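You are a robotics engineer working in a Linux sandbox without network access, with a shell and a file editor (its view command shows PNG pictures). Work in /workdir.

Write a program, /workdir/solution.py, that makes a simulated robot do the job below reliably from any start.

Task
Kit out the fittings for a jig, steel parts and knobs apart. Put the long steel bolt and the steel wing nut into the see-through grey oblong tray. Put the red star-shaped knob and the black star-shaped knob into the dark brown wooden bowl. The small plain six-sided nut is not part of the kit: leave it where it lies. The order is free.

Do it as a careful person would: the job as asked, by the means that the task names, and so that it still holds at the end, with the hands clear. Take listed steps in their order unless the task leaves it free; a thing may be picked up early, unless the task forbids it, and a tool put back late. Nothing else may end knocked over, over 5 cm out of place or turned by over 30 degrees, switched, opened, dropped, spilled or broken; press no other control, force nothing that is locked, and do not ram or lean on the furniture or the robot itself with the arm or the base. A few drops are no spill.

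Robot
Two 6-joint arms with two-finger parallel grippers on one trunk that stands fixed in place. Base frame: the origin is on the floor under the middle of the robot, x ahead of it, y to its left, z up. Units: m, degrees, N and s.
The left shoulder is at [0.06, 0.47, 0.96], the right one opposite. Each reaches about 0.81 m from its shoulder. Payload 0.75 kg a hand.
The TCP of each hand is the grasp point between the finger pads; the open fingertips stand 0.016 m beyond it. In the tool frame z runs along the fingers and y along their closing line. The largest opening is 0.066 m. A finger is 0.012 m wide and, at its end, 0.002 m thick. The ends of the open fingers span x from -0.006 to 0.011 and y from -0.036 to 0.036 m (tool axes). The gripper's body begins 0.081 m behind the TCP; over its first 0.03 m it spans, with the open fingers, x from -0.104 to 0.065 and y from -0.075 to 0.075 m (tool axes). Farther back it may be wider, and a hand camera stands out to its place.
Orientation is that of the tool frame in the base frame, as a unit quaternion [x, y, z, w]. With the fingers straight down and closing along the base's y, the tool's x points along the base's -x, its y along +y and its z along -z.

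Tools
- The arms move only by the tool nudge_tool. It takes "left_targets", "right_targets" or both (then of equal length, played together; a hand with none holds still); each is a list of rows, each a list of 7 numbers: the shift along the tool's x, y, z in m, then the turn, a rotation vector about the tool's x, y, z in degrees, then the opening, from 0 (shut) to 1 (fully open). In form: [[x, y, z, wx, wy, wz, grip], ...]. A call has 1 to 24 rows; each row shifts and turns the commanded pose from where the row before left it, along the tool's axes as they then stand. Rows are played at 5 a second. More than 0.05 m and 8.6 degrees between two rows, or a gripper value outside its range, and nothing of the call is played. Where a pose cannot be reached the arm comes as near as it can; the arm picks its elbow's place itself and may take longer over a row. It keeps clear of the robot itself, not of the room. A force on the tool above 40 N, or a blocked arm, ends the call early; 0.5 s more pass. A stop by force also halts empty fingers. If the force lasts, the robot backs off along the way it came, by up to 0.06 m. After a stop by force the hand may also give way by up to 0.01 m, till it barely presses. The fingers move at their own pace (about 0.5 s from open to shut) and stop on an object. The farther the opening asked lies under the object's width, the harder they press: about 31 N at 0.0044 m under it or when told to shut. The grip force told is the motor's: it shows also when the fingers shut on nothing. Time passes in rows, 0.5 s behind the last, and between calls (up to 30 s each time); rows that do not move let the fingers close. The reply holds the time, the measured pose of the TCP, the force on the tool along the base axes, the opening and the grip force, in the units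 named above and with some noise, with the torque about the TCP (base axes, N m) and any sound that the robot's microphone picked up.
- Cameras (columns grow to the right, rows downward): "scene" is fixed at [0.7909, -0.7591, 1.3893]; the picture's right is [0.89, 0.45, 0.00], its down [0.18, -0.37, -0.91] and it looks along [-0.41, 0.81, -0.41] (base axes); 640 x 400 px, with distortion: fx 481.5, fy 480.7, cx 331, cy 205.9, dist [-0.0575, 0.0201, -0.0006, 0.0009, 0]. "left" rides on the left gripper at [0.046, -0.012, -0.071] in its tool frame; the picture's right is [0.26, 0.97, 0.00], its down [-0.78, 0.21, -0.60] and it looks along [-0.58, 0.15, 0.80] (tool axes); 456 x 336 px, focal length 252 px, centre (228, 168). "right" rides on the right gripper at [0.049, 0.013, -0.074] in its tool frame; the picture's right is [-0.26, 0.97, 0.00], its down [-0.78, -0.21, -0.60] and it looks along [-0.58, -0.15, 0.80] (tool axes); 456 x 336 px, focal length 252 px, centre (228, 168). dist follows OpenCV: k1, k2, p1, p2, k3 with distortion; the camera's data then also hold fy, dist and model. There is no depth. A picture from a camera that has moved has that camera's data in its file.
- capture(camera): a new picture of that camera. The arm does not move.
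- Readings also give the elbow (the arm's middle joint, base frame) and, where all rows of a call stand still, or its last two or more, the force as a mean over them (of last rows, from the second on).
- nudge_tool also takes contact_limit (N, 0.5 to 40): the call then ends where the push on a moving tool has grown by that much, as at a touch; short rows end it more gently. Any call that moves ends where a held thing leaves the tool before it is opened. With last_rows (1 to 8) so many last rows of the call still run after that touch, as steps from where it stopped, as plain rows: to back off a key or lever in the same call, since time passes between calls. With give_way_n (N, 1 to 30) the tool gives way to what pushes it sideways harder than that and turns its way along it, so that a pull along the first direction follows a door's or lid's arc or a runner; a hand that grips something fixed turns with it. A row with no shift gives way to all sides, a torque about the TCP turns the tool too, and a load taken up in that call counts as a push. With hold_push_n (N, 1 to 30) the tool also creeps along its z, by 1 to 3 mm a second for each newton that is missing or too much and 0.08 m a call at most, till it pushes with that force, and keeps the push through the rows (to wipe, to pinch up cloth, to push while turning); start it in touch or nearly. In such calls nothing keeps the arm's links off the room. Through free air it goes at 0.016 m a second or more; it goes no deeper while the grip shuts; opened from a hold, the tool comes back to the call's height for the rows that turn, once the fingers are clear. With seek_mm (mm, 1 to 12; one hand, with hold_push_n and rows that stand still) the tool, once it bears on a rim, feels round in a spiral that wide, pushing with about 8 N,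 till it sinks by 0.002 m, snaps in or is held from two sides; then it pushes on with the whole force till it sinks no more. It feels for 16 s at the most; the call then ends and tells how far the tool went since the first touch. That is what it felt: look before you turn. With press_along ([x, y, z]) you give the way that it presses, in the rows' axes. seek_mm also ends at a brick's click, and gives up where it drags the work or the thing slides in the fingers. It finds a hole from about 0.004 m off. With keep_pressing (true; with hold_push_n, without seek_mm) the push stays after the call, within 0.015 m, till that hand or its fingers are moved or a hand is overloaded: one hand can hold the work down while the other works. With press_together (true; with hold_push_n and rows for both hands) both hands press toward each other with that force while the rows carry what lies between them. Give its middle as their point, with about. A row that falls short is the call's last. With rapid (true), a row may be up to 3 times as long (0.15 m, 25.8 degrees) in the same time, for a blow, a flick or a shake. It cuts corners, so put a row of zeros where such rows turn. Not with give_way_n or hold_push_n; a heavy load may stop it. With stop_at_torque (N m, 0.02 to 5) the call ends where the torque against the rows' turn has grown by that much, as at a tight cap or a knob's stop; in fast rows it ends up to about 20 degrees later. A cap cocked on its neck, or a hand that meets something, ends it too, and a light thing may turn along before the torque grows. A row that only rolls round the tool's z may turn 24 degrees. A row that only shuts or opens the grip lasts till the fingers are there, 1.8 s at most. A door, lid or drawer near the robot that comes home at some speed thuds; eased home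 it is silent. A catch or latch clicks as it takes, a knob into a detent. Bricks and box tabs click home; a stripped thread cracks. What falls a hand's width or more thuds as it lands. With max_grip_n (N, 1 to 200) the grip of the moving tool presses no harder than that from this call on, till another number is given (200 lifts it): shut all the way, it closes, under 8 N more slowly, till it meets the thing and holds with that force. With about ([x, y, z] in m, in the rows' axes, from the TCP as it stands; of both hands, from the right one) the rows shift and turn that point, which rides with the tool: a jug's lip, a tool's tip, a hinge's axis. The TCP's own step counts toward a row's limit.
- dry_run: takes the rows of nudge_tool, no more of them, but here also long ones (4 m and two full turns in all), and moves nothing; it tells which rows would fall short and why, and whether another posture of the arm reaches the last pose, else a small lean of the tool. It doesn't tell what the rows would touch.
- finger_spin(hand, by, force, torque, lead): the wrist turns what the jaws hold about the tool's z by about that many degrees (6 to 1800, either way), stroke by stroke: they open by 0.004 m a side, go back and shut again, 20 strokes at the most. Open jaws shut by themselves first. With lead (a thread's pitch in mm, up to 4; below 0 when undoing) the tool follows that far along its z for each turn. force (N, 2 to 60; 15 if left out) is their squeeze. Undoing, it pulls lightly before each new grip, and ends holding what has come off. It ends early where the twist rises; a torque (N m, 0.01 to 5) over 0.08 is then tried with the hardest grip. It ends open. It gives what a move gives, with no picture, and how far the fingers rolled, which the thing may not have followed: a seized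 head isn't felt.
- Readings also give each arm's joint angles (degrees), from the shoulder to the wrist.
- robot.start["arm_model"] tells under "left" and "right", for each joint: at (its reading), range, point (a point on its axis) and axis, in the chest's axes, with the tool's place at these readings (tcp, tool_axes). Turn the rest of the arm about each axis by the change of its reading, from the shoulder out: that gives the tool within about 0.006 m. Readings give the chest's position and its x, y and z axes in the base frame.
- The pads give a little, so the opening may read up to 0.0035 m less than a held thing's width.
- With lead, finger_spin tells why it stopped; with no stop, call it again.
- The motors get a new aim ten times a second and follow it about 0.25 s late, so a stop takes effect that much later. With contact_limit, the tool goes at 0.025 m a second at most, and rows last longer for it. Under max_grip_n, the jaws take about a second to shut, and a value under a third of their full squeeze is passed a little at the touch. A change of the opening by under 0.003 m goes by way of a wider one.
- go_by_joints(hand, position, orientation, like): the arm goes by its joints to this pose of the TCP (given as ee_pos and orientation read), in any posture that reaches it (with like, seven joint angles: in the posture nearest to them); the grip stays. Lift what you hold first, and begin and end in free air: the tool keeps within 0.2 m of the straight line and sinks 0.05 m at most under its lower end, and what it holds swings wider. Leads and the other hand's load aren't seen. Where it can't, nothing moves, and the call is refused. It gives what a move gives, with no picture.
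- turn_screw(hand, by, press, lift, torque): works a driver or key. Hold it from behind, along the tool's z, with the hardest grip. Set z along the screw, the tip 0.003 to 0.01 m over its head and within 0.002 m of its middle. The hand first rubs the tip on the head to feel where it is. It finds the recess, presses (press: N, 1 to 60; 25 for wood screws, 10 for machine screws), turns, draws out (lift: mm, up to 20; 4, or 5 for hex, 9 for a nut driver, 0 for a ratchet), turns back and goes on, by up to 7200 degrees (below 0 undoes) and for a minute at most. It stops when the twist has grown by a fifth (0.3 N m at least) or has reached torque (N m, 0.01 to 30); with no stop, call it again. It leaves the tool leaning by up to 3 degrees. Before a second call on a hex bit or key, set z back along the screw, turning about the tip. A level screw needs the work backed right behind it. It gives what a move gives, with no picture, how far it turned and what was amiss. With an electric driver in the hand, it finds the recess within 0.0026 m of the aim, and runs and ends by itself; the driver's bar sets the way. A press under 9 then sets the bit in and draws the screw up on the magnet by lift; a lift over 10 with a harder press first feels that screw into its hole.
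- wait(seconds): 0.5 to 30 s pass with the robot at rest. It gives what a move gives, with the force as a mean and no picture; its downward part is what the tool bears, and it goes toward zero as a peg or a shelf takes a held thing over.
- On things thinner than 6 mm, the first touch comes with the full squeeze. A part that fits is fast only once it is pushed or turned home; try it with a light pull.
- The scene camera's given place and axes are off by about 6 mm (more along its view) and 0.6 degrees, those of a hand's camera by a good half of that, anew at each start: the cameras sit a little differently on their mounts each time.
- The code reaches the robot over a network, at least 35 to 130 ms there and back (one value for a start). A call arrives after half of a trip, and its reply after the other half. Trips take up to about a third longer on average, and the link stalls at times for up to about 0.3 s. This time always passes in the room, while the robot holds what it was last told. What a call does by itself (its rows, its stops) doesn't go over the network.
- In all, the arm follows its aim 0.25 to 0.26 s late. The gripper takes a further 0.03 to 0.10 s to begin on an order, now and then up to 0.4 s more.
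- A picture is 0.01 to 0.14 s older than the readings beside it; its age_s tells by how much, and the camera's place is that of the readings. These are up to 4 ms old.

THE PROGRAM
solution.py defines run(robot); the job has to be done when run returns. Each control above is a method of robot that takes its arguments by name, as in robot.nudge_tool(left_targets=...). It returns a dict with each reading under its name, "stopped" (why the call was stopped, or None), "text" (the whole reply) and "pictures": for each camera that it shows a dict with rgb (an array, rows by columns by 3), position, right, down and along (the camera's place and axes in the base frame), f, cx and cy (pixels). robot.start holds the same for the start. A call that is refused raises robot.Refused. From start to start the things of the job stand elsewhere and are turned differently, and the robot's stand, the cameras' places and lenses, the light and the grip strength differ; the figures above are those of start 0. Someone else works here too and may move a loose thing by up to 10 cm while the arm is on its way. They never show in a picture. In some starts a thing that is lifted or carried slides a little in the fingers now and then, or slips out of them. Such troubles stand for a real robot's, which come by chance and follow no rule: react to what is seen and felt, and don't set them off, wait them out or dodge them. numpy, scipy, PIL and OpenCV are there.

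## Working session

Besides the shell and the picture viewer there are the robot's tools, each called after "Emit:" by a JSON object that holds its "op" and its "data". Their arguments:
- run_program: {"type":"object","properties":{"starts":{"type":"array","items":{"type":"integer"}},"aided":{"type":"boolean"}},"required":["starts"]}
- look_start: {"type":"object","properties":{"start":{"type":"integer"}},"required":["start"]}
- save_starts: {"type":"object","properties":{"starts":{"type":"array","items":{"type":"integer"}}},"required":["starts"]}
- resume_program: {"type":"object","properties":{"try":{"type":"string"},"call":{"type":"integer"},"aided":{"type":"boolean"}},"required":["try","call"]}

Start 0 reads:
time: 0.0
left_ee_pos: [0.3006, 0.4701, 1.1677]
left_orientation: [-0.001, 1.0, 0.0, -0.003]
left_wrist_force: [0.2, 0.7, 0.8]
left_moment: [-0.07, 0.02, -0.03]
left_opening: 0.0662
left_grasp_force: 0.0
left_joint angles: [0.0, -18.7, 0.0, 88.4, 0.0, 110.6, 0.1]
left_elbow: [0.0216, 0.4718, 1.2644]
right_ee_pos: [0.2587, -0.1328, 1.1708]
right_orientation: [-0.001, 1.0, -0.006, -0.003]
right_wrist_force: [-0.1, -0.4, -0.7]
right_moment: [-0.01, 0.02, -0.02]
right_opening: 0.0661
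right_grasp_force: 0.0
right_joint angles: [59.5, 12.7, 0.0, 51.4, -0.1, 116.7, 59.4]
right_elbow: [0.1237, -0.3621, 1.2384]
chest position: [0.0001, 0.0001, 0.96]
chest axes: [[1.0, 0.0, 0.0], [0.0, 1.0, 0.0], [0.0, 0.0, 1.0]]
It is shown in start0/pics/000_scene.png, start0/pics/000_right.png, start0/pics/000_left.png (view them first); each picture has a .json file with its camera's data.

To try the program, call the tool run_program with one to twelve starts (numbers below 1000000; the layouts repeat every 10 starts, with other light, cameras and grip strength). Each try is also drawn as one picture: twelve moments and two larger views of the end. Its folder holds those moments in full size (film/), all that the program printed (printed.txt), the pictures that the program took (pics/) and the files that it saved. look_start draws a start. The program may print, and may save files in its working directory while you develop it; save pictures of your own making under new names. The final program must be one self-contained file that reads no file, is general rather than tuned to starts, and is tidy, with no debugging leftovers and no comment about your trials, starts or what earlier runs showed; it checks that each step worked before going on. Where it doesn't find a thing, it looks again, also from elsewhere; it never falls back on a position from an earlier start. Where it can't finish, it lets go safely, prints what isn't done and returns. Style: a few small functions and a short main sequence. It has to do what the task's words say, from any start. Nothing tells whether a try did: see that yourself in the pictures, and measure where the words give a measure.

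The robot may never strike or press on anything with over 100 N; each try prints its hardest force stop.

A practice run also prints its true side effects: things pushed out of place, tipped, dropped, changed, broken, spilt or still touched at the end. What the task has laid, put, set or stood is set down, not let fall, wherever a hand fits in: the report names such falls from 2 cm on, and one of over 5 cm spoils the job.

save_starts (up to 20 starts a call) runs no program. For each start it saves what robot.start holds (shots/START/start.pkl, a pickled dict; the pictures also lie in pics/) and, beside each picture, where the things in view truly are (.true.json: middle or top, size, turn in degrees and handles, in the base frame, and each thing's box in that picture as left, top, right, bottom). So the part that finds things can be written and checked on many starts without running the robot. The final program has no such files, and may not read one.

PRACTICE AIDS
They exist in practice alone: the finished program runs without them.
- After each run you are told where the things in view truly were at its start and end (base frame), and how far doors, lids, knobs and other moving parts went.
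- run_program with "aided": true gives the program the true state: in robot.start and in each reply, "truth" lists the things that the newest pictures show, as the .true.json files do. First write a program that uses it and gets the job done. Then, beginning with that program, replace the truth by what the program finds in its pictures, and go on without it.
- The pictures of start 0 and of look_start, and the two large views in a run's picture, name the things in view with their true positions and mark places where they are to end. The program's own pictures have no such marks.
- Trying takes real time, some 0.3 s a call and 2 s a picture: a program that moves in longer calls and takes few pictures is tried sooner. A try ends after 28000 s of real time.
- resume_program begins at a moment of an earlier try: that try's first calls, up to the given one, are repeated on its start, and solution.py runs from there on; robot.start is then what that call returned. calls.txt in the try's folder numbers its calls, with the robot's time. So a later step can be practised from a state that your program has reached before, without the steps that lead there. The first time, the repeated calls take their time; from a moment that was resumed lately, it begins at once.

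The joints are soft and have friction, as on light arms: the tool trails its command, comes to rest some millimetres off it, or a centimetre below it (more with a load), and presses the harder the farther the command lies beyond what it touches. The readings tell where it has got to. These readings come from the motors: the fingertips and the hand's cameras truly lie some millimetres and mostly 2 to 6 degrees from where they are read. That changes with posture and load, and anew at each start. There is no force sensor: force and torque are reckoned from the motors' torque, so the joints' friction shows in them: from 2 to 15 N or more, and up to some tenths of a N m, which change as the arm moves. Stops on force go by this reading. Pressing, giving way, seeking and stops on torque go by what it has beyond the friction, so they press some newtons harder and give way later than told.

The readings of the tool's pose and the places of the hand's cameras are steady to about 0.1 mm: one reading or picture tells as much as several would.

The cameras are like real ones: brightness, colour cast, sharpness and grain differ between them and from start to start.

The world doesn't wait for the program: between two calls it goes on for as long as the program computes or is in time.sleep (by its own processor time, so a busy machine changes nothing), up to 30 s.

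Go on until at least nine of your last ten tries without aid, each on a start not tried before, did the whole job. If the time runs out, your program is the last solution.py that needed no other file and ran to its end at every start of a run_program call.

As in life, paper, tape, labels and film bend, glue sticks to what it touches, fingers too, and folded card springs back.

```bash
cd /workdir; ls -la . start0 start0/pics; cat start0/pics/*.json; nproc; python3 -V; pip list 2>/dev/null | head -50
```

```text
.:
total 16
drwxr-xr-x  4 agent agent 4096 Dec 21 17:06 .
drwxr-xr-x 22 root  root  4096 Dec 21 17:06 ..
drwxr-xr-x  2 agent agent 4096 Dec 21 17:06 pics
drwxr-xr-x  3 agent agent 4096 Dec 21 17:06 start0

start0:
total 12
drwxr-xr-x 3 agent agent 4096 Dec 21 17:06 .
drwxr-xr-x 4 agent agent 4096 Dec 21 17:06 ..
drwxr-xr-x 2 agent agent 4096 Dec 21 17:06 pics

start0/pics:
total 760
drwxr-xr-x 2 agent agent   4096 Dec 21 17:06 .
drwxr-xr-x 3 agent agent   4096 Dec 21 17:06 ..
-rw-r--r-- 1 agent agent    195 Jan  1  1970 000_left.json
-rw-r--r-- 1 agent agent 189090 Jan  1  1970 000_left.png
-rw-r--r-- 1 agent agent    201 Jan  1  1970 000_right.json
-rw-r--r-- 1 agent agent 181045 Jan  1  1970 000_right.png
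-rw-r--r-- 1 agent agent    273 Jan  1  1970 000_scene.json
-rw-r--r-- 1 agent agent 378384 Jan  1  1970 000_scene.png
{"position": [0.2539, 0.4576, 1.2381], "right": [-0.257, 0.9665, -0.0], "down": [0.7779, 0.2068, 0.5933], "along": [0.5734, 0.1524, -0.8049], "f": 251.5, "cx": 228.0, "cy": 168.0, "age_s": 0.051}{"position": [0.2115, -0.1196, 1.2448], "right": [0.2552, 0.9668, -0.0139], "down": [0.7786, -0.1969, 0.5959], "along": [0.5733, -0.1629, -0.8029], "f": 251.5, "cx": 228.0, "cy": 168.0, "age_s": 0.052}{"position": [0.7909, -0.7591, 1.3893], "right": [0.8949, 0.4462, 0.0], "down": [0.185, -0.3711, -0.91], "along": [-0.406, 0.8144, -0.4147], "f": 481.5, "cx": 331.0, "cy": 205.9, "fy": 480.7, "dist": [-0.0575, 0.0201, -0.0006, 0.0009, 0], "model": "radial", "age_s": 0.094}2
Python 3.13.15
```

View /workdir/start0/pics/000_scene.png

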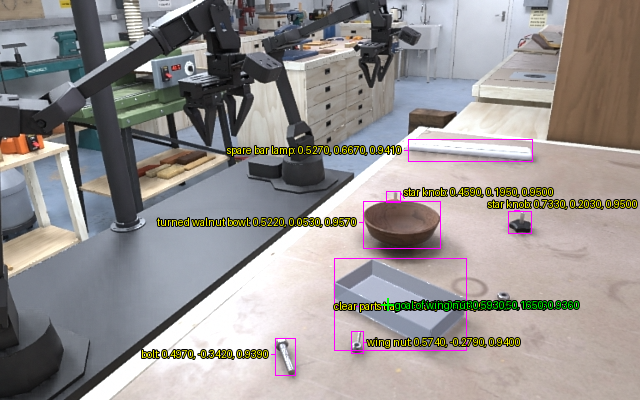

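View /workdir/start0/pics/000_right.png

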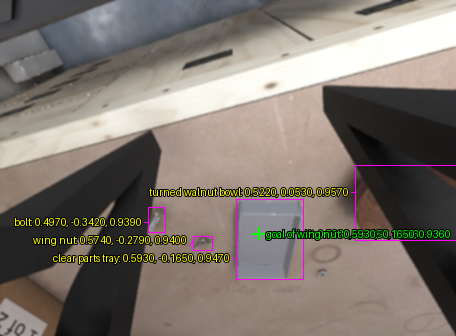

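View /workdir/start0/pics/000_left.png

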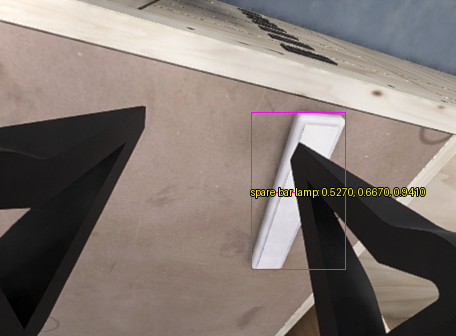

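Emit:
{"op": "save_starts", "data": {"starts": [0,1,2,3,4,5,6,7,8,9,10,11,12,13,14,15,16,17,18,19]}}

```text
shots/0: start.pkl, pics/000_scene.true.json, pics/000_right.true.json, pics/000_left.true.json
shots/1: start.pkl, pics/000_scene.true.json, pics/000_right.true.json, pics/000_left.true.json
shots/2: start.pkl, pics/000_scene.true.json, pics/000_right.true.json, pics/000_left.true.json
shots/3: start.pkl, pics/000_scene.true.json, pics/000_right.true.json, pics/000_left.true.json
shots/4: start.pkl, pics/000_scene.true.json, pics/000_right.true.json, pics/000_left.true.json
shots/5: start.pkl, pics/000_scene.true.json, pics/000_right.true.json, pics/000_left.true.json
shots/6: start.pkl, pics/000_scene.true.json, pics/000_right.true.json, pics/000_left.true.json
shots/7: start.pkl, pics/000_scene.true.json, pics/000_right.true.json, pics/000_left.true.json
shots/8: start.pkl, pics/000_scene.true.json, pics/000_right.true.json, pics/000_left.true.json
shots/9: start.pkl, pics/000_scene.true.json, pics/000_right.true.json, pics/000_left.true.json
shots/10: start.pkl, pics/000_scene.true.json, pics/000_right.true.json, pics/000_left.true.json
shots/11: start.pkl, pics/000_scene.true.json, pics/000_right.true.json, pics/000_left.true.json
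shots/12: start.pkl, pics/000_scene.true.json, pics/000_right.true.json, pics/000_left.true.json
shots/13: start.pkl, pics/000_scene.true.json, pics/000_right.true.json, pics/000_left.true.json
shots/14: start.pkl, pics/000_scene.true.json, pics/000_right.true.json, pics/000_left.true.json
shots/15: start.pkl, pics/000_scene.true.json, pics/000_right.true.json, pics/000_left.true.json
shots/16: start.pkl, pics/000_scene.true.json, pics/000_right.true.json, pics/000_left.true.json
shots/17: start.pkl, pics/000_scene.true.json, pics/000_right.true.json, pics/000_left.true.json
shots/18: start.pkl, pics/000_scene.true.json, pics/000_right.true.json, pics/000_left.true.json
shots/19: start.pkl, pics/000_scene.true.json, pics/000_right.true.json, pics/000_left.true.json
```

```bash
cd /workdir; mkdir -p v; cat > mont.py <<'E'
import pickle,json,cv2,numpy as np
def load(i): return pickle.load(open(f'shots/{i}/start.pkl','rb'))
for g in range(5):
    ims=[load(i)['pictures']['scene']['rgb'] if 'pictures' in load(i) else None for i in range(g*4,g*4+4)]
    m=np.vstack([np.hstack(ims[:2]),np.hstack(ims[2:])])
    cv2.imwrite(f'v/sc{g}.png',m[...,::-1])
for i in range(20):
    s=load(i); p=s['pictures']['scene']
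    print(i,p['position'],p['along'],p['f'],s['left_ee_pos'],s['right_ee_pos'],s['chest position'])
    if i<11:
      for t in json.load(open(f'shots/{i}/pics/000_scene.true.json'))['things']: print('    ',t['name'],t['centre'],t['size'],t['yaw'],t['tilt'],t['foot_top_z'])
E
python3 mont.py
```

```text
0 [ 0.7909 -0.7591  1.3893] [-0.406   0.8144 -0.4147] 481.5 [0.3006, 0.4701, 1.1677] [0.2587, -0.1328, 1.1708] [0.0001, 0.0001, 0.96]
     bolt [0.497, -0.342, 0.939] [0.058, 0.02, 0.017] -45.0 0 [0.93, 0.947]
     clear parts tray [0.593, -0.165, 0.947] [0.1, 0.18, 0.035] -107.0 0 [0.93, 0.965]
     wing nut [0.574, -0.279, 0.94] [0.038, 0.012, 0.019] 99.0 0 [0.93, 0.949]
     star knob [0.459, 0.195, 0.95] [0.043, 0.045, 0.04] -117.0 0 [0.93, 0.97]
     turned walnut bowl [0.522, 0.053, 0.957] [0.15, 0.143, 0.055] -168.0 0 [0.93, 0.985]
     star knob [0.733, 0.203, 0.95] [0.043, 0.045, 0.04] 113.0 0 [0.93, 0.97]
     spare bar lamp [0.527, 0.667, 0.941] [0.36, 0.07, 0.022] -172.0 0 [0.93, 0.952]
1 [0.9955 0.6604 1.3243] [-0.6549 -0.6746 -0.3406] 467.3 [0.302, 0.1863, 1.1712] [0.3006, -0.4698, 1.1582] [0.0, -0.0, 0.9602]
     bolt [0.56, -0.307, 0.939] [0.058, 0.02, 0.017] 88.0 0 [0.93, 0.947]
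     clear parts tray [0.456, -0.003, 0.947] [0.1, 0.18, 0.035] -98.0 0 [0.93, 0.965]
     wing nut [0.61, -0.059, 0.94] [0.038, 0.012, 0.019] 32.0 0 [0.93, 0.949]
     star knob [0.462, 0.32, 0.95] [0.043, 0.045, 0.04] -86.0 0 [0.93, 0.97]
     turned walnut bowl [0.448, 0.198, 0.957] [0.15, 0.143, 0.055] -85.0 0 [0.93, 0.985]
     star knob [0.633, 0.319, 0.95] [0.043, 0.045, 0.04] 127.0 0 [0.93, 0.97]Traceback (most recent call last):
  File "/workdir/mont.py", line 11, in <module>
    for t in json.load(open(f'shots/{i}/pics/000_scene.true.json'))['things']: print('    ',t['name'],t['centre'],t['size'],t['yaw'],t['tilt'],t['foot_top_z'])
                                                                                                                  ~^^^^^^^^
KeyError: 'size'
```

```bash
cd /workdir; cat > lst.py <<'E'
import pickle,json
def load(i): return pickle.load(open(f'shots/{i}/start.pkl','rb'))
for i in range(20):
    s=load(i); p=s['pictures']['scene']
    print(i,p['position'],p['along'],p['f'],s['left_ee_pos'],s['right_ee_pos'])
    if i<12:
      d={}
      for c in ('scene','left','right'):
        for t in json.load(open(f'shots/{i}/pics/000_{c}.true.json'))['things']:
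            t.pop('box',0); d[str(t)]=t
      for t in d.values(): print('    ',*[v for k,v in t.items() if k!='tilt'])
E
python3 lst.py
```

```text
0 [ 0.7909 -0.7591  1.3893] [-0.406   0.8144 -0.4147] 481.5 [0.3006, 0.4701, 1.1677] [0.2587, -0.1328, 1.1708]
     bolt [0.497, -0.342, 0.939] [0.058, 0.02, 0.017] -45.0 [0.93, 0.947]
     clear parts tray [0.593, -0.165, 0.947] [0.1, 0.18, 0.035] -107.0 [0.93, 0.965]
     wing nut [0.574, -0.279, 0.94] [0.038, 0.012, 0.019] 99.0 [0.93, 0.949]
     star knob [0.459, 0.195, 0.95] [0.043, 0.045, 0.04] -117.0 [0.93, 0.97]
     turned walnut bowl [0.522, 0.053, 0.957] [0.15, 0.143, 0.055] -168.0 [0.93, 0.985]
     star knob [0.733, 0.203, 0.95] [0.043, 0.045, 0.04] 113.0 [0.93, 0.97]
     spare bar lamp [0.527, 0.667, 0.941] [0.36, 0.07, 0.022] -172.0 [0.93, 0.952]
1 [0.9955 0.6604 1.3243] [-0.6549 -0.6746 -0.3406] 467.3 [0.302, 0.1863, 1.1712] [0.3006, -0.4698, 1.1582]
     bolt [0.56, -0.307, 0.939] [0.058, 0.02, 0.017] 88.0 [0.93, 0.947]
     clear parts tray [0.456, -0.003, 0.947] [0.1, 0.18, 0.035] -98.0 [0.93, 0.965]
     wing nut [0.61, -0.059, 0.94] [0.038, 0.012, 0.019] 32.0 [0.93, 0.949]
     star knob [0.462, 0.32, 0.95] [0.043, 0.045, 0.04] -86.0 [0.93, 0.97]
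     turned walnut bowl [0.448, 0.198, 0.957] [0.15, 0.143, 0.055] -85.0 [0.93, 0.985]
     star knob [0.633, 0.319, 0.95] [0.043, 0.045, 0.04] 127.0 [0.93, 0.97]
     end chest top drawer [0.514, -0.48, 0.785] [[0.299, -0.48, 0.817]] slides [-1.0, 0.0, 0.0] 0.0 [0.0, 0.42]
2 [0.9084 0.686  1.5   ] [-0.4201 -0.7242 -0.5469] 409.2 [0.2617, 0.1259, 1.1711] [0.2525, -0.6584, 1.1647]
     bolt [0.69, -0.302, 0.939] [0.058, 0.02, 0.017] -125.0 [0.93, 0.947]
     clear parts tray [0.507, -0.135, 0.947] [0.1, 0.18, 0.035] 134.0 [0.93, 0.965]
     wing nut [0.762, -0.178, 0.94] [0.038, 0.012, 0.019] 154.0 [0.93, 0.949]
     star knob [0.557, 0.244, 0.95] [0.043, 0.045, 0.04] -26.0 [0.93, 0.97]
     turned walnut bowl [0.695, 0.103, 0.957] [0.15, 0.143, 0.055] -14.0 [0.93, 0.985]
     star knob [0.793, 0.255, 0.95] [0.043, 0.045, 0.04] 40.0 [0.93, 0.97]
3 [0.4873 1.0389 1.6411] [-0.0159 -0.8669 -0.4983] 518.0 [0.2596, 0.13, 1.1714] [0.2644, -0.6464, 1.1624]
     bolt [0.528, -0.238, 0.939] [0.058, 0.02, 0.017] -156.0 [0.93, 0.947]
     clear parts tray [0.556, -0.057, 0.947] [0.1, 0.18, 0.035] 89.0 [0.93, 0.965]
     wing nut [0.62, -0.184, 0.94] [0.038, 0.012, 0.019] 125.0 [0.93, 0.949]
     star knob [0.518, 0.282, 0.95] [0.043, 0.045, 0.04] 180.0 [0.93, 0.97]
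     turned walnut bowl [0.509, 0.131, 0.957] [0.15, 0.143, 0.055] 159.0 [0.93, 0.985]
     star knob [0.683, 0.197, 0.95] [0.043, 0.045, 0.04] 94.0 [0.93, 0.97]
4 [ 0.9857 -0.6162  1.4019] [-0.7097  0.5694 -0.4148] 506.3 [0.3002, 0.4703, 1.169] [0.2821, -0.2139, 1.1722]
     bolt [0.411, -0.401, 0.939] [0.058, 0.02, 0.017] -48.0 [0.93, 0.947]
     clear parts tray [0.453, -0.252, 0.947] [0.1, 0.18, 0.035] -153.0 [0.93, 0.965]
     wing nut [0.612, -0.248, 0.94] [0.038, 0.012, 0.019] 146.0 [0.93, 0.949]
     star knob [0.369, 0.186, 0.95] [0.043, 0.045, 0.04] -131.0 [0.93, 0.97]
     turned walnut bowl [0.406, -0.033, 0.957] [0.15, 0.143, 0.055] -16.0 [0.93, 0.985]
     star knob [0.504, 0.178, 0.95] [0.043, 0.045, 0.04] 10.0 [0.93, 0.97]
     spare bar lamp [0.527, 0.667, 0.941] [0.36, 0.07, 0.022] -172.0 [0.93, 0.952]
     nut [0.607, -0.1, 0.934] [0.019, 0.016, 0.008] -180.0 [0.93, 0.938]
5 [ 1.1405 -0.4863  1.2455] [-0.8123  0.5499 -0.1946] 518.0 [0.3005, 0.4704, 1.1686] [0.2659, -0.1167, 1.1708]
     bolt [0.474, -0.334, 0.939] [0.058, 0.02, 0.017] -48.0 [0.93, 0.947]
     clear parts tray [0.519, -0.082, 0.948] [0.1, 0.18, 0.035] 93.0 [0.93, 0.965]
     wing nut [0.544, -0.295, 0.94] [0.038, 0.012, 0.019] 58.0 [0.93, 0.949]
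     star knob [0.553, 0.294, 0.95] [0.043, 0.045, 0.04] -166.0 [0.93, 0.97]
     turned walnut bowl [0.488, 0.073, 0.957] [0.15, 0.143, 0.055] -99.0 [0.93, 0.985]
     star knob [0.631, 0.296, 0.95] [0.043, 0.045, 0.04] 116.0 [0.93, 0.97]
6 [0.9116 0.7237 1.2949] [-0.6666 -0.7118 -0.2211] 518.0 [0.3005, 0.4703, 1.1707] [0.2959, -0.1951, 1.1719]
     bolt [0.369, -0.3, 0.939] [0.058, 0.02, 0.017] -121.0 [0.93, 0.947]
     clear parts tray [0.404, -0.151, 0.948] [0.1, 0.18, 0.035] -58.0 [0.93, 0.965]
     wing nut [0.566, -0.245, 0.94] [0.038, 0.012, 0.019] -49.0 [0.93, 0.949]
     star knob [0.375, 0.218, 0.95] [0.043, 0.045, 0.04] -40.0 [0.93, 0.97]
     turned walnut bowl [0.379, 0.03, 0.957] [0.15, 0.143, 0.055] -180.0 [0.93, 0.985]
     star knob [0.479, 0.15, 0.95] [0.043, 0.045, 0.04] 14.0 [0.93, 0.97]
     nut [0.559, -0.05, 0.934] [0.019, 0.016, 0.008] -180.0 [0.93, 0.938]
     spare bar lamp [0.527, 0.717, 0.941] [0.36, 0.07, 0.022] -172.0 [0.93, 0.952]
7 [0.935  0.6784 1.4642] [-0.5794 -0.6366 -0.5089] 423.8 [0.2528, 0.1426, 1.1714] [0.3006, -0.4702, 1.158]
     bolt [0.455, -0.292, 0.939] [0.058, 0.02, 0.017] 153.0 [0.93, 0.947]
     clear parts tray [0.448, -0.049, 0.947] [0.1, 0.18, 0.035] 170.0 [0.93, 0.965]
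     wing nut [0.6, -0.167, 0.94] [0.038, 0.012, 0.019] 7.0 [0.93, 0.949]
     star knob [0.512, 0.36, 0.95] [0.043, 0.045, 0.04] -39.0 [0.93, 0.97]
     turned walnut bowl [0.506, 0.142, 0.957] [0.15, 0.143, 0.055] 94.0 [0.93, 0.985]
     star knob [0.745, 0.245, 0.95] [0.043, 0.045, 0.04] -25.0 [0.93, 0.97]
     end chest top drawer [0.514, -0.38, 0.785] [[0.299, -0.38, 0.817]] slides [-1.0, 0.0, 0.0] 0.0 [0.0, 0.42]
8 [ 0.5726 -0.7716  1.4848] [-0.2391  0.8063 -0.541 ] 408.7 [0.3005, 0.4701, 1.1716] [0.2653, -0.1169, 1.1714]
     bolt [0.485, -0.358, 0.939] [0.058, 0.02, 0.017] -124.0 [0.93, 0.947]
     clear parts tray [0.403, -0.12, 0.948] [0.1, 0.18, 0.035] -120.0 [0.93, 0.965]
     wing nut [0.424, -0.275, 0.94] [0.038, 0.012, 0.019] -156.0 [0.93, 0.949]
     star knob [0.368, 0.223, 0.95] [0.043, 0.045, 0.04] -146.0 [0.93, 0.97]
     turned walnut bowl [0.533, 0.088, 0.957] [0.15, 0.143, 0.055] 84.0 [0.93, 0.985]
     star knob [0.622, 0.282, 0.95] [0.043, 0.045, 0.04] 10.0 [0.93, 0.97]
     spare bar lamp [0.527, 0.767, 0.941] [0.36, 0.07, 0.022] -172.0 [0.93, 0.952]
9 [0.8828 0.7955 1.4536] [-0.5325 -0.7433 -0.405 ] 518.0 [0.3005, 0.4698, 1.1692] [0.2214, -0.686, 1.1658]
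     bolt [0.615, -0.397, 0.939] [0.058, 0.02, 0.017] 148.0 [0.93, 0.947]
     clear parts tray [0.526, -0.193, 0.947] [0.1, 0.18, 0.035] 102.0 [0.93, 0.965]
     wing nut [0.523, -0.378, 0.94] [0.038, 0.012, 0.019] 122.0 [0.93, 0.949]
     star knob [0.457, 0.187, 0.95] [0.043, 0.045, 0.04] -79.0 [0.93, 0.97]
     turned walnut bowl [0.44, -0.01, 0.957] [0.15, 0.143, 0.055] 112.0 [0.93, 0.985]
     star knob [0.624, 0.203, 0.95] [0.043, 0.045, 0.04] 12.0 [0.93, 0.97]
     spare bar lamp [0.527, 0.767, 0.941] [0.36, 0.07, 0.022] -172.0 [0.93, 0.952]
10 [ 0.2996 -0.8034  1.3576] [ 0.1765  0.9011 -0.3961] 455.1 [0.3008, 0.4698, 1.1679] [0.2635, -0.1223, 1.171]
     bolt [0.497, -0.342, 0.939] [0.058, 0.02, 0.017] -45.0 [0.93, 0.947]
     clear parts tray [0.593, -0.165, 0.947] [0.1, 0.18, 0.035] -107.0 [0.93, 0.965]
     wing nut [0.574, -0.279, 0.94] [0.038, 0.012, 0.019] 99.0 [0.93, 0.949]
     star knob [0.459, 0.195, 0.95] [0.043, 0.045, 0.04] -117.0 [0.93, 0.97]
     turned walnut bowl [0.522, 0.053, 0.957] [0.15, 0.143, 0.055] -168.0 [0.93, 0.985]
     star knob [0.733, 0.202, 0.95] [0.043, 0.045, 0.04] 113.0 [0.93, 0.97]
     spare bar lamp [0.528, 0.667, 0.941] [0.36, 0.07, 0.022] -172.0 [0.93, 0.952]
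11 [-0.0193  1.1     1.4309] [ 0.4212 -0.8572 -0.2962] 518.0 [0.2533, 0.1429, 1.1711] [0.3006, -0.4698, 1.1583]
     bolt [0.56, -0.307, 0.939] [0.058, 0.02, 0.017] 88.0 [0.93, 0.947]
     clear parts tray [0.456, -0.003, 0.947] [0.1, 0.18, 0.035] -98.0 [0.93, 0.965]
     wing nut [0.61, -0.059, 0.94] [0.038, 0.012, 0.019] 32.0 [0.93, 0.949]
     star knob [0.462, 0.32, 0.95] [0.043, 0.045, 0.04] -86.0 [0.93, 0.97]
     turned walnut bowl [0.448, 0.198, 0.957] [0.15, 0.143, 0.055] -85.0 [0.93, 0.985]
     star knob [0.633, 0.319, 0.95] [0.043, 0.045, 0.04] 127.0 [0.93, 0.97]
     end chest top drawer [0.514, -0.48, 0.785] [[0.299, -0.48, 0.817]] slides [-1.0, 0.0, 0.0] 0.0 [0.0, 0.42]
12 [0.8937 0.7096 1.4557] [-0.402  -0.7684 -0.4979] 419.2 [0.2725, 0.1009, 1.1716] [0.2527, -0.6586, 1.1645]
13 [0.7202 0.7511 1.3072] [-0.3777 -0.8736 -0.3069] 494.6 [0.272, 0.1016, 1.1711] [0.2645, -0.6466, 1.1623]
14 [ 0.5317 -0.829   1.4494] [-0.216   0.8389 -0.4997] 425.0 [0.3003, 0.4702, 1.1689] [0.2994, -0.1886, 1.1719]
15 [ 0.8348 -0.7269  1.4551] [-0.4858  0.7412 -0.4632] 496.9 [0.2632, 0.1233, 1.1712] [0.2625, -0.1239, 1.1707]
16 [ 0.9973 -0.4487  1.4311] [-0.7586  0.4486 -0.4724] 480.8 [0.2721, 0.1023, 1.1712] [0.2945, -0.197, 1.1717]
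17 [1.0512 0.6372 1.3621] [-0.7003 -0.601  -0.3852] 451.8 [0.254, 0.1406, 1.1715] [0.3006, -0.4701, 1.1581]
18 [ 0.9548 -0.7091  1.3281] [-0.6149  0.7247 -0.311 ] 518.0 [0.273, 0.0993, 1.1704] [0.2689, -0.1092, 1.1717]
19 [ 0.9963 -0.6786  1.3997] [-0.6155  0.6555 -0.4377] 457.5 [0.3004, 0.4696, 1.169] [0.28, -0.2179, 1.1721]
```

View /workdir/v/sc0.png

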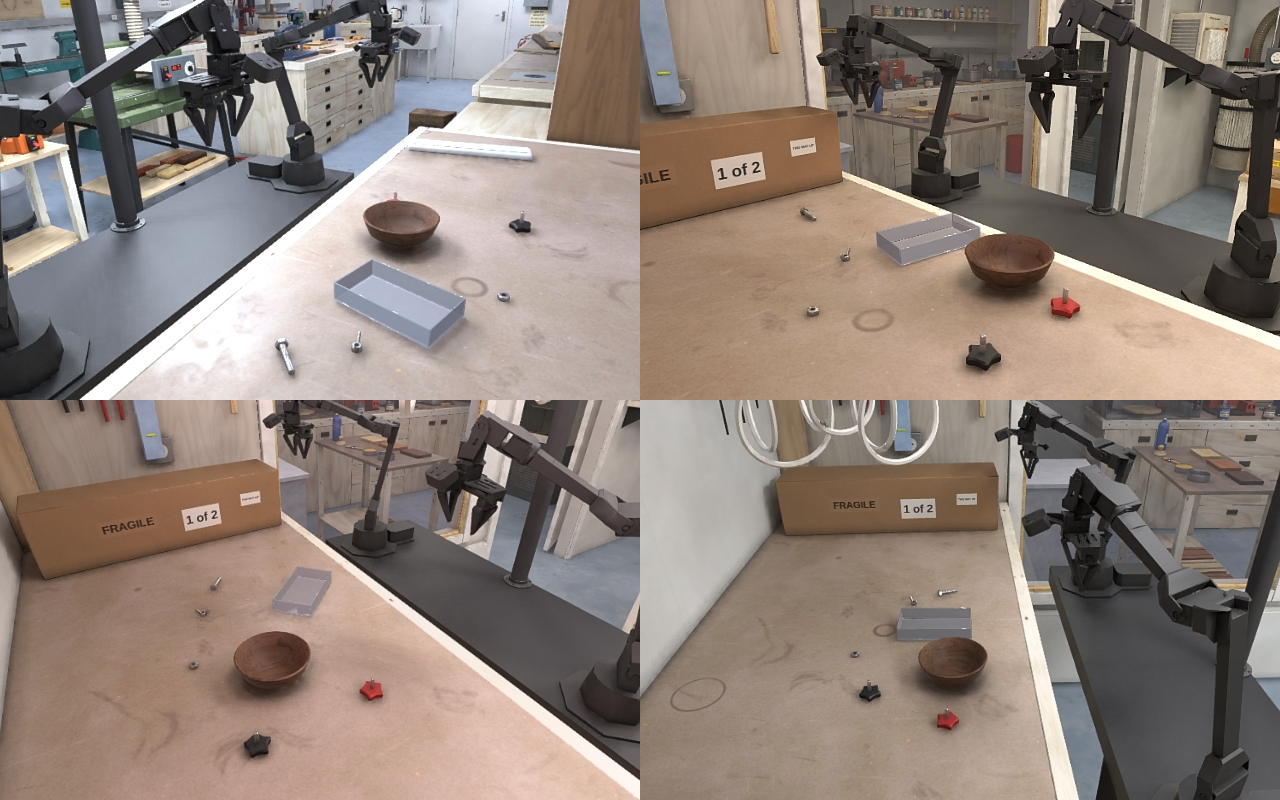

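View /workdir/v/sc1.png

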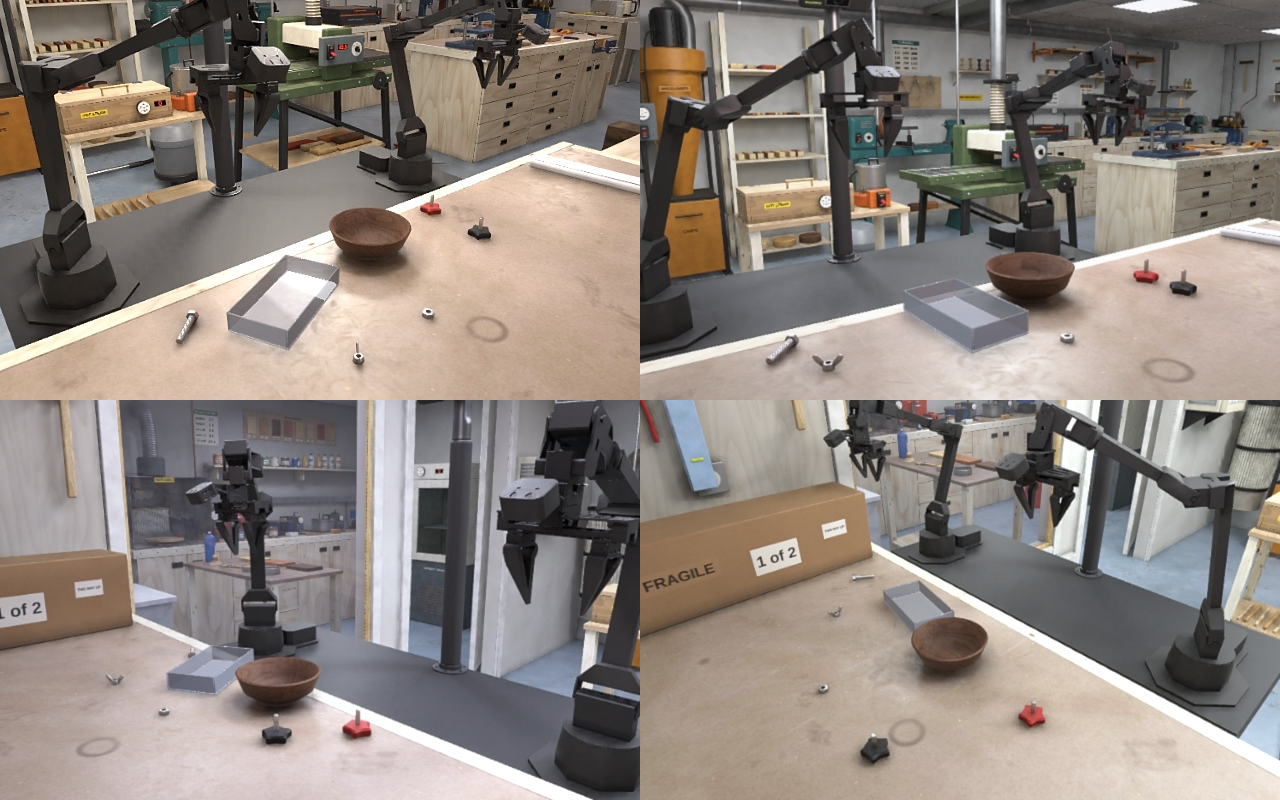

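View /workdir/v/sc2.png

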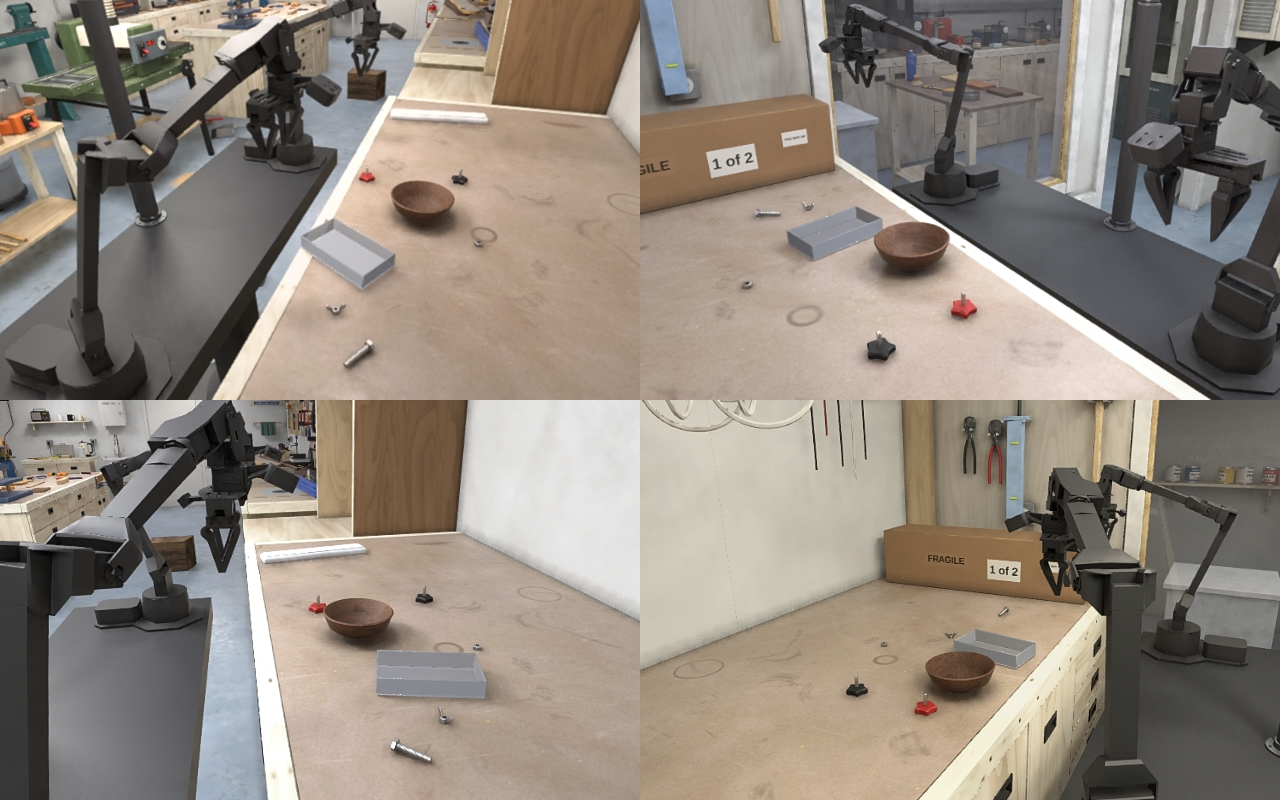

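View /workdir/v/sc3.png

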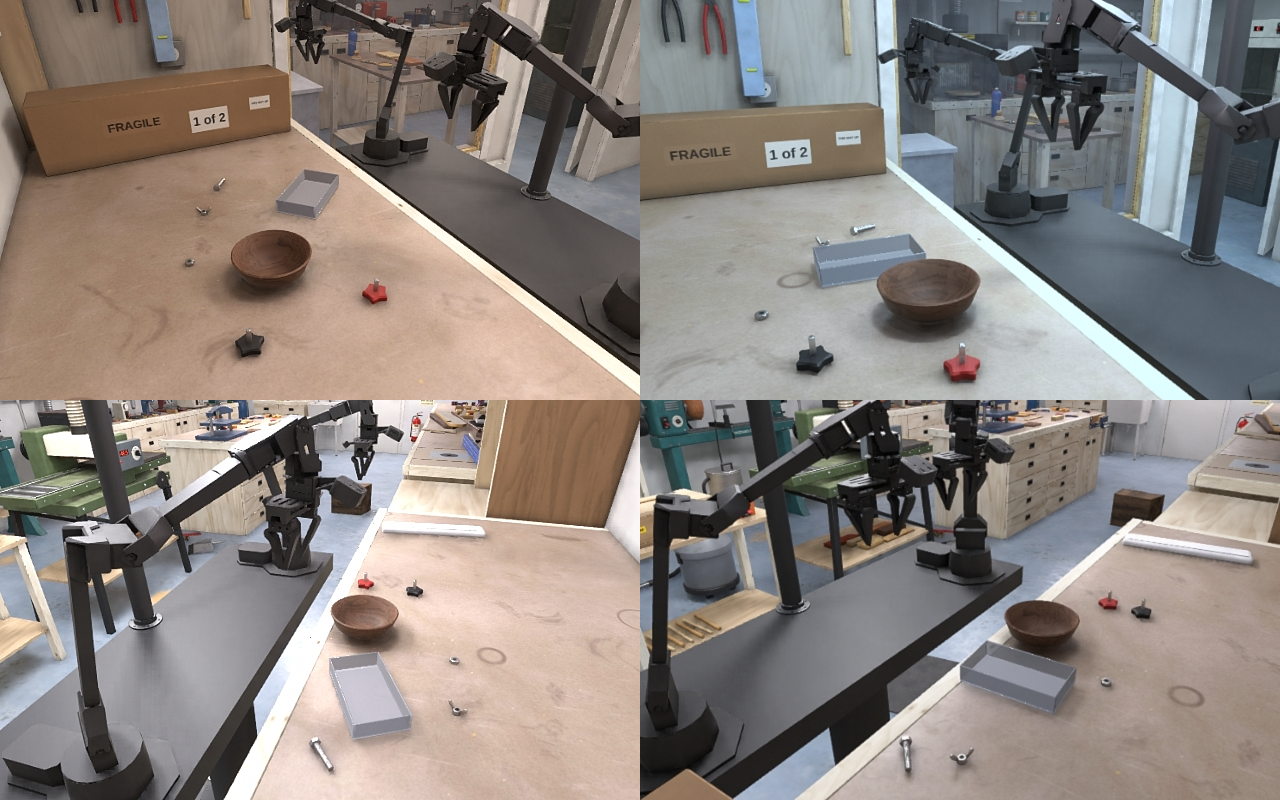

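View /workdir/v/sc4.png

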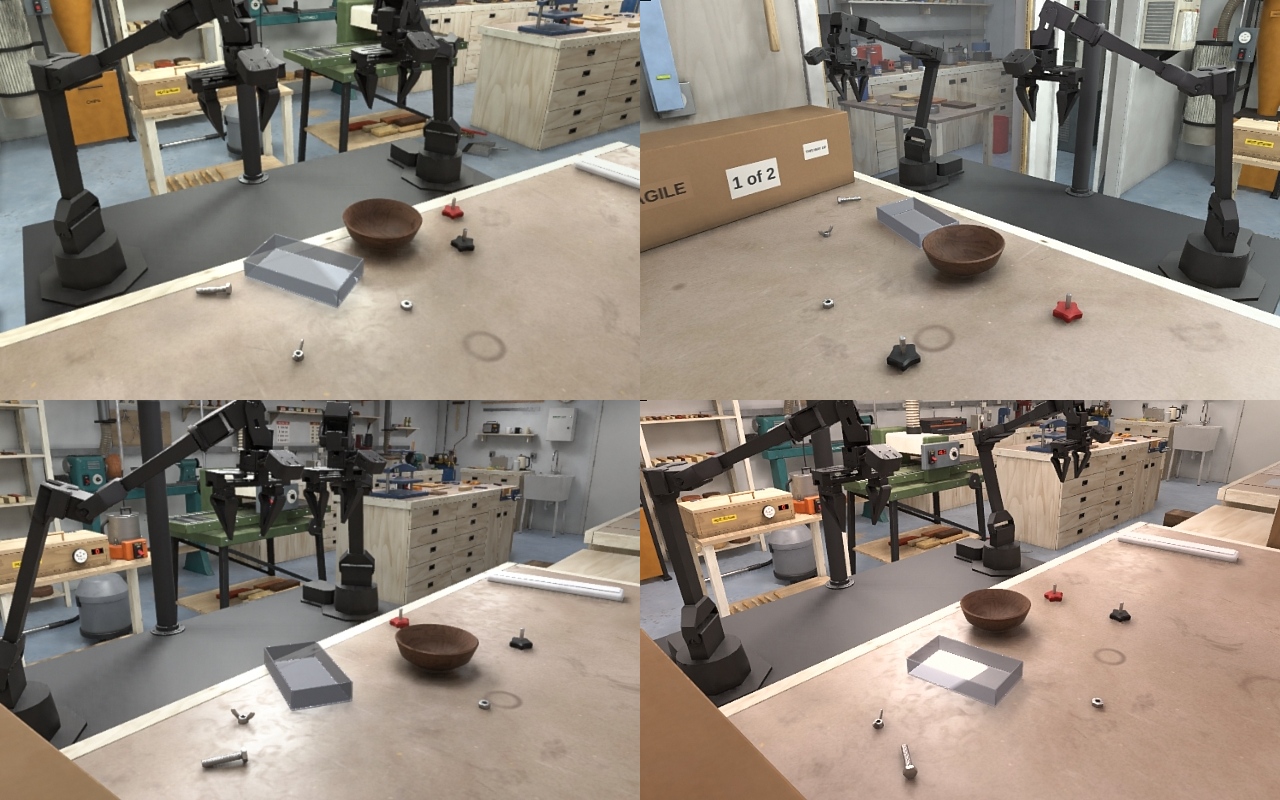

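```bash
cd /workdir; cat > mont2.py <<'E'
import pickle,json,cv2,numpy as np
def load(i): return pickle.load(open(f'shots/{i}/start.pkl','rb'))
ims=[load(i)['pictures'][c]['rgb'] for i,c in [(0,'right'),(1,'left'),(2,'left'),(3,'right'),(4,'right'),(5,'right'),(6,'right'),(7,'left'),(8,'right')]]
m=np.vstack([np.hstack(ims[k:k+3]) for k in (0,3,6)])
cv2.imwrite('v/h.png',m[...,::-1])
for i in range(20):
    s=load(i)
    from scipy.spatial.transform import Rotation as R
    for h in ('left','right'):
        p=s['pictures'][h]; Rm=R.from_quat(s[h+'_orientation']).as_matrix()
        print(i,h,np.round(Rm.T@(p['position']-s[h+'_ee_pos']),4),np.round(Rm.T@p['along'],3),p['f'],p['cx'],p['cy'],p['rgb'].shape,p.get('dist'),s[h+'_opening'])
E
python3 mont2.py
```

```text
0 left [ 0.0471 -0.0124 -0.0701] [-0.579  0.151  0.801] 251.5 228.0 168.0 (336, 456, 3) None 0.0662
0 right [ 0.0476  0.0124 -0.0739] [-0.578 -0.154  0.801] 251.5 228.0 168.0 (336, 456, 3) None 0.0661
1 left [ 0.0483 -0.013  -0.0731] [-0.578  0.152  0.802] 251.5 228.0 168.0 (336, 456, 3) None 0.0661
1 right [ 0.0495  0.014  -0.0738] [-0.576 -0.153  0.803] 251.5 228.0 168.0 (336, 456, 3) None 0.0659
2 left [ 0.0481 -0.0128 -0.0732] [-0.579  0.153  0.801] 251.5 228.0 168.0 (336, 456, 3) None 0.0659
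2 right [ 0.0495  0.0128 -0.0739] [-0.578 -0.153  0.802] 251.5 228.0 168.0 (336, 456, 3) None 0.0662
3 left [ 0.0486 -0.0134 -0.073 ] [-0.578  0.152  0.802] 251.5 228.0 168.0 (336, 456, 3) None 0.0663
3 right [ 0.0478  0.0143 -0.0737] [-0.576 -0.154  0.803] 251.5 228.0 168.0 (336, 456, 3) None 0.0658
4 left [ 0.0491 -0.0127 -0.0737] [-0.576  0.152  0.803] 251.5 228.0 168.0 (336, 456, 3) None 0.066
4 right [ 0.048   0.012  -0.0739] [-0.578 -0.153  0.802] 251.5 228.0 168.0 (336, 456, 3) None 0.066
5 left [ 0.0488 -0.0123 -0.0737] [-0.577  0.152  0.802] 251.5 228.0 168.0 (336, 456, 3) None 0.066
5 right [ 0.0486  0.0119 -0.074 ] [-0.578 -0.153  0.802] 251.5 228.0 168.0 (336, 456, 3) None 0.0662
6 left [ 0.0479 -0.0128 -0.0732] [-0.576  0.153  0.803] 251.5 228.0 168.0 (336, 456, 3) None 0.0661
6 right [ 0.0496  0.0138 -0.0736] [-0.577 -0.153  0.802] 251.5 228.0 168.0 (336, 456, 3) None 0.0661
7 left [ 0.0486 -0.0138 -0.0733] [-0.576  0.154  0.803] 251.5 228.0 168.0 (336, 456, 3) None 0.066
7 right [ 0.0472  0.0134 -0.0738] [-0.576 -0.153  0.803] 251.5 228.0 168.0 (336, 456, 3) None 0.0658
8 left [ 0.0487 -0.0121 -0.0732] [-0.576  0.153  0.803] 251.5 228.0 168.0 (336, 456, 3) None 0.0664
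8 right [ 0.0492  0.0119 -0.0737] [-0.577 -0.152  0.803] 251.5 228.0 168.0 (336, 456, 3) None 0.0663
9 left [ 0.0493 -0.0125 -0.0732] [-0.577  0.152  0.803] 251.5 228.0 168.0 (336, 456, 3) None 0.0659
9 right [ 0.0477  0.0114 -0.0737] [-0.577 -0.152  0.803] 251.5 228.0 168.0 (336, 456, 3) None 0.0661
10 left [ 0.0488 -0.0123 -0.0732] [-0.579  0.151  0.801] 251.5 228.0 168.0 (336, 456, 3) None 0.0658
10 right [ 0.0493  0.0121 -0.0737] [-0.579 -0.154  0.801] 251.5 228.0 168.0 (336, 456, 3) None 0.0658
11 left [ 0.049  -0.0136 -0.0732] [-0.578  0.152  0.801] 251.5 228.0 168.0 (336, 456, 3) None 0.0661
11 right [ 0.0473  0.0138 -0.0738] [-0.577 -0.153  0.803] 251.5 228.0 168.0 (336, 456, 3) None 0.0659
12 left [ 0.049  -0.013  -0.0732] [-0.578  0.152  0.802] 251.5 228.0 168.0 (336, 456, 3) None 0.0659
12 right [ 0.0474  0.0131 -0.0738] [-0.577 -0.153  0.802] 251.5 228.0 168.0 (336, 456, 3) None 0.0661
13 left [ 0.0481 -0.0132 -0.0734] [-0.576  0.153  0.803] 251.5 228.0 168.0 (336, 456, 3) None 0.066
13 right [ 0.0488  0.0141 -0.0736] [-0.575 -0.152  0.804] 251.5 228.0 168.0 (336, 456, 3) None 0.0662
14 left [ 0.0478 -0.0133 -0.0734] [-0.575  0.153  0.804] 251.5 228.0 168.0 (336, 456, 3) None 0.0661
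14 right [ 0.0495  0.0139 -0.0739] [-0.576 -0.152  0.803] 251.5 228.0 168.0 (336, 456, 3) None 0.066
15 left [ 0.049  -0.0128 -0.0732] [-0.578  0.152  0.802] 251.5 228.0 168.0 (336, 456, 3) None 0.0661
15 right [ 0.0483  0.0119 -0.074 ] [-0.578 -0.154  0.801] 251.5 228.0 168.0 (336, 456, 3) None 0.066
16 left [ 0.0491 -0.013  -0.0737] [-0.577  0.153  0.803] 251.5 228.0 168.0 (336, 456, 3) None 0.066
16 right [ 0.0478  0.0123 -0.0738] [-0.577 -0.154  0.802] 251.5 228.0 168.0 (336, 456, 3) None 0.0661
17 left [ 0.0481 -0.013  -0.0735] [-0.577  0.154  0.802] 251.5 228.0 168.0 (336, 456, 3) None 0.0664
17 right [ 0.0499  0.0133 -0.0738] [-0.577 -0.151  0.802] 251.5 228.0 168.0 (336, 456, 3) None 0.0661
18 left [ 0.0479 -0.0122 -0.0734] [-0.578  0.153  0.801] 251.5 228.0 168.0 (336, 456, 3) None 0.066
18 right [ 0.0504  0.0125 -0.0736] [-0.579 -0.151  0.801] 251.5 228.0 168.0 (336, 456, 3) None 0.0663
19 left [ 0.0487 -0.0134 -0.073 ] [-0.576  0.152  0.803] 251.5 228.0 168.0 (336, 456, 3) None 0.066
19 right [ 0.0473  0.014  -0.0735] [-0.577 -0.155  0.802] 251.5 228.0 168.0 (336, 456, 3) None 0.066
```

View /workdir/v/h.png

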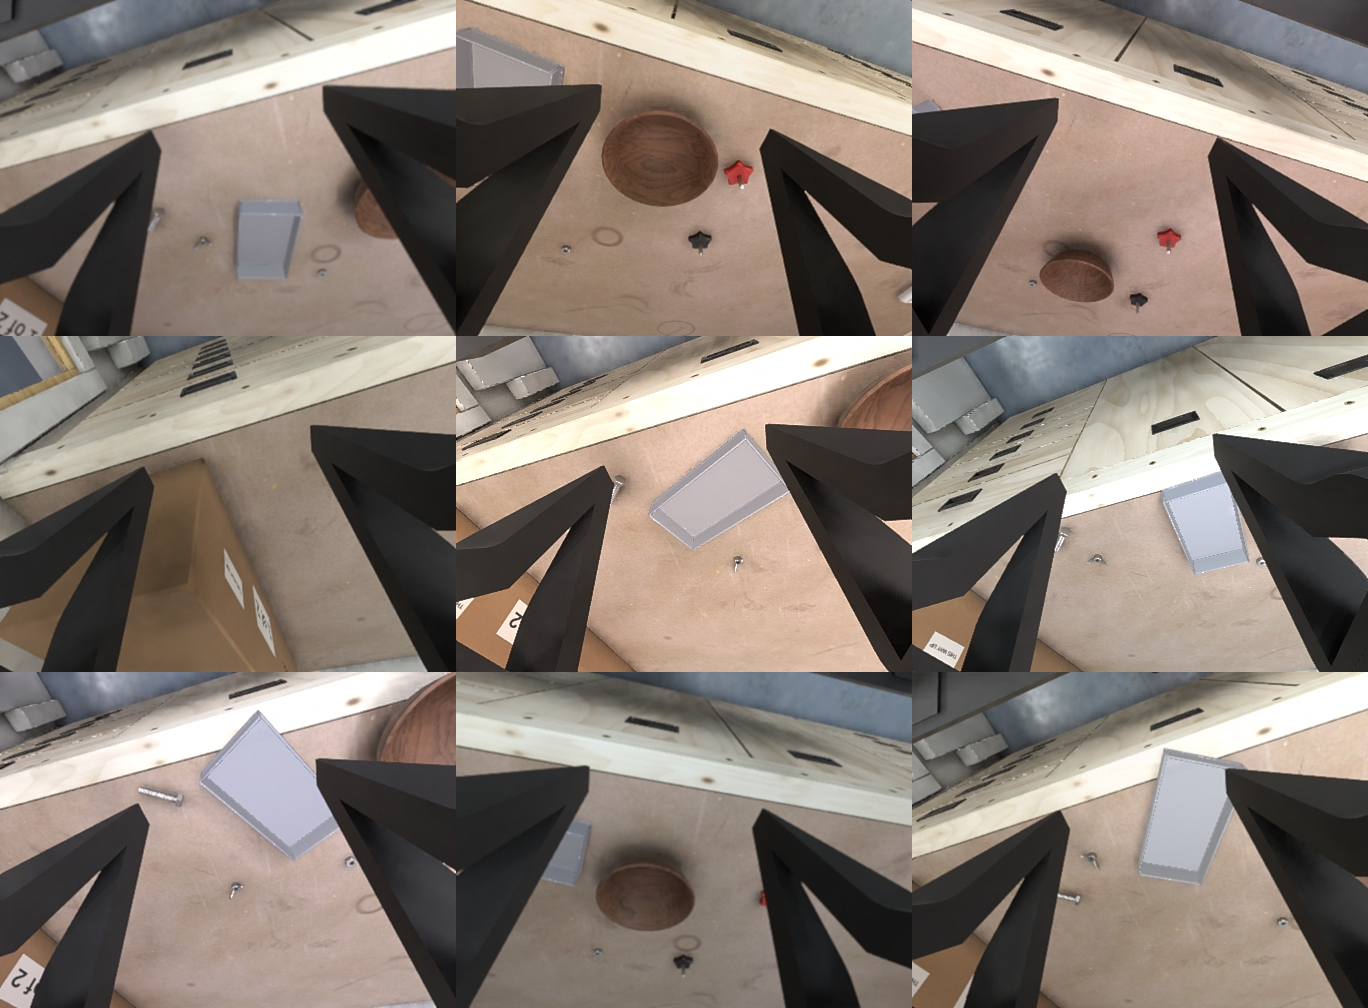

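```bash
cd /workdir; cat > solution.py <<'E'
import numpy as np, pickle, time, os
from scipy.spatial.transform import Rotation as Rot
LOG=[]
def pose(r,h): return np.array(r[h+'_ee_pos']), Rot.from_quat(r[h+'_orientation']).as_matrix()
def orient(az,tilt,roll=0):
    return (Rot.from_euler('z',az,degrees=True)*Rot.from_euler('y',180-tilt,degrees=True)*Rot.from_euler('z',roll,degrees=True)).as_matrix()
def rows(p0,R0,p1,R1,g,step=0.04,ang=7):
    rv=Rot.from_matrix(R0.T@R1).as_rotvec()
    n=int(max(1,np.ceil(np.linalg.norm(p1-p0)/step),np.ceil(np.degrees(np.linalg.norm(rv))/ang)))
    out=[];R=R0
    for i in range(n):
        out.append([*(R.T@(p1-p0)/n),*np.degrees(rv/n),g]); R=R@Rot.from_rotvec(rv/n).as_matrix()
    return [[float(x) for x in r] for r in out]
def run(robot):
    print(os.getcwd(), [m for m in dir(robot) if not m.startswith('_')])
    r=robot.start; LOG.append(('start',None,None,r))
    print(r.get('truth'))
    for h,s in (('right',-1),('left',1)):
        p,R=pose(r,h)
        seq=[((0.40,s*0.25,1.17),0,0,0),((0.50,s*0.2,1.15),-s*30,0,0),((0.50,s*0.2,1.15),-s*30,0,0),((0.50,s*0.2,1.08),-s*30,0,0),((0.55,s*0.2,1.08),-s*30,20,0),((0.65,s*0.2,1.08),-s*30,45,0),((0.50,s*0.15,1.15),-s*30,0,60),((0.50,s*0.15,1.15),-s*30,0,-60),((0.45,s*0.15,1.2),-s*30,-15,0),((0.55,s*0.15,1.25),-s*30,30,0),((0.40,s*0.25,1.17),0,0,0),((0.30,s*0.4,1.17),0,0,0)]
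        for k,(q,az,t,ro) in enumerate(seq):
            q=np.array(q);R1=orient(az,t,ro)
            t0=time.time()
            r=robot.nudge_tool(**{h+'_targets':rows(p,R,q,R1,1.0 if k!=9 else 0.0)})
            p,R=q,R1
            pm,Rm=pose(r,h)
            print(h,k,round(r['time'],2),np.round((pm-q)*1000,1),np.round(Rot.from_matrix(Rm@R1.T).as_rotvec(degrees=True),2),r[h+'_wrist_force'],r['stopped'],list(r['pictures']),round(time.time()-t0,2))
            if k==0: print(r['text']); print(list(r))
            LOG.append((h,q,R1,r))
    r=robot.capture(camera='scene'); print(r['text'],list(r))
    try: print(robot.dry_run(left_targets=[[-0.6,0,0,0,0,0,1]]))
    except Exception as e: print(e)
    pickle.dump(LOG,open('log.pkl','wb'))
E
```

```text
(no output)
```

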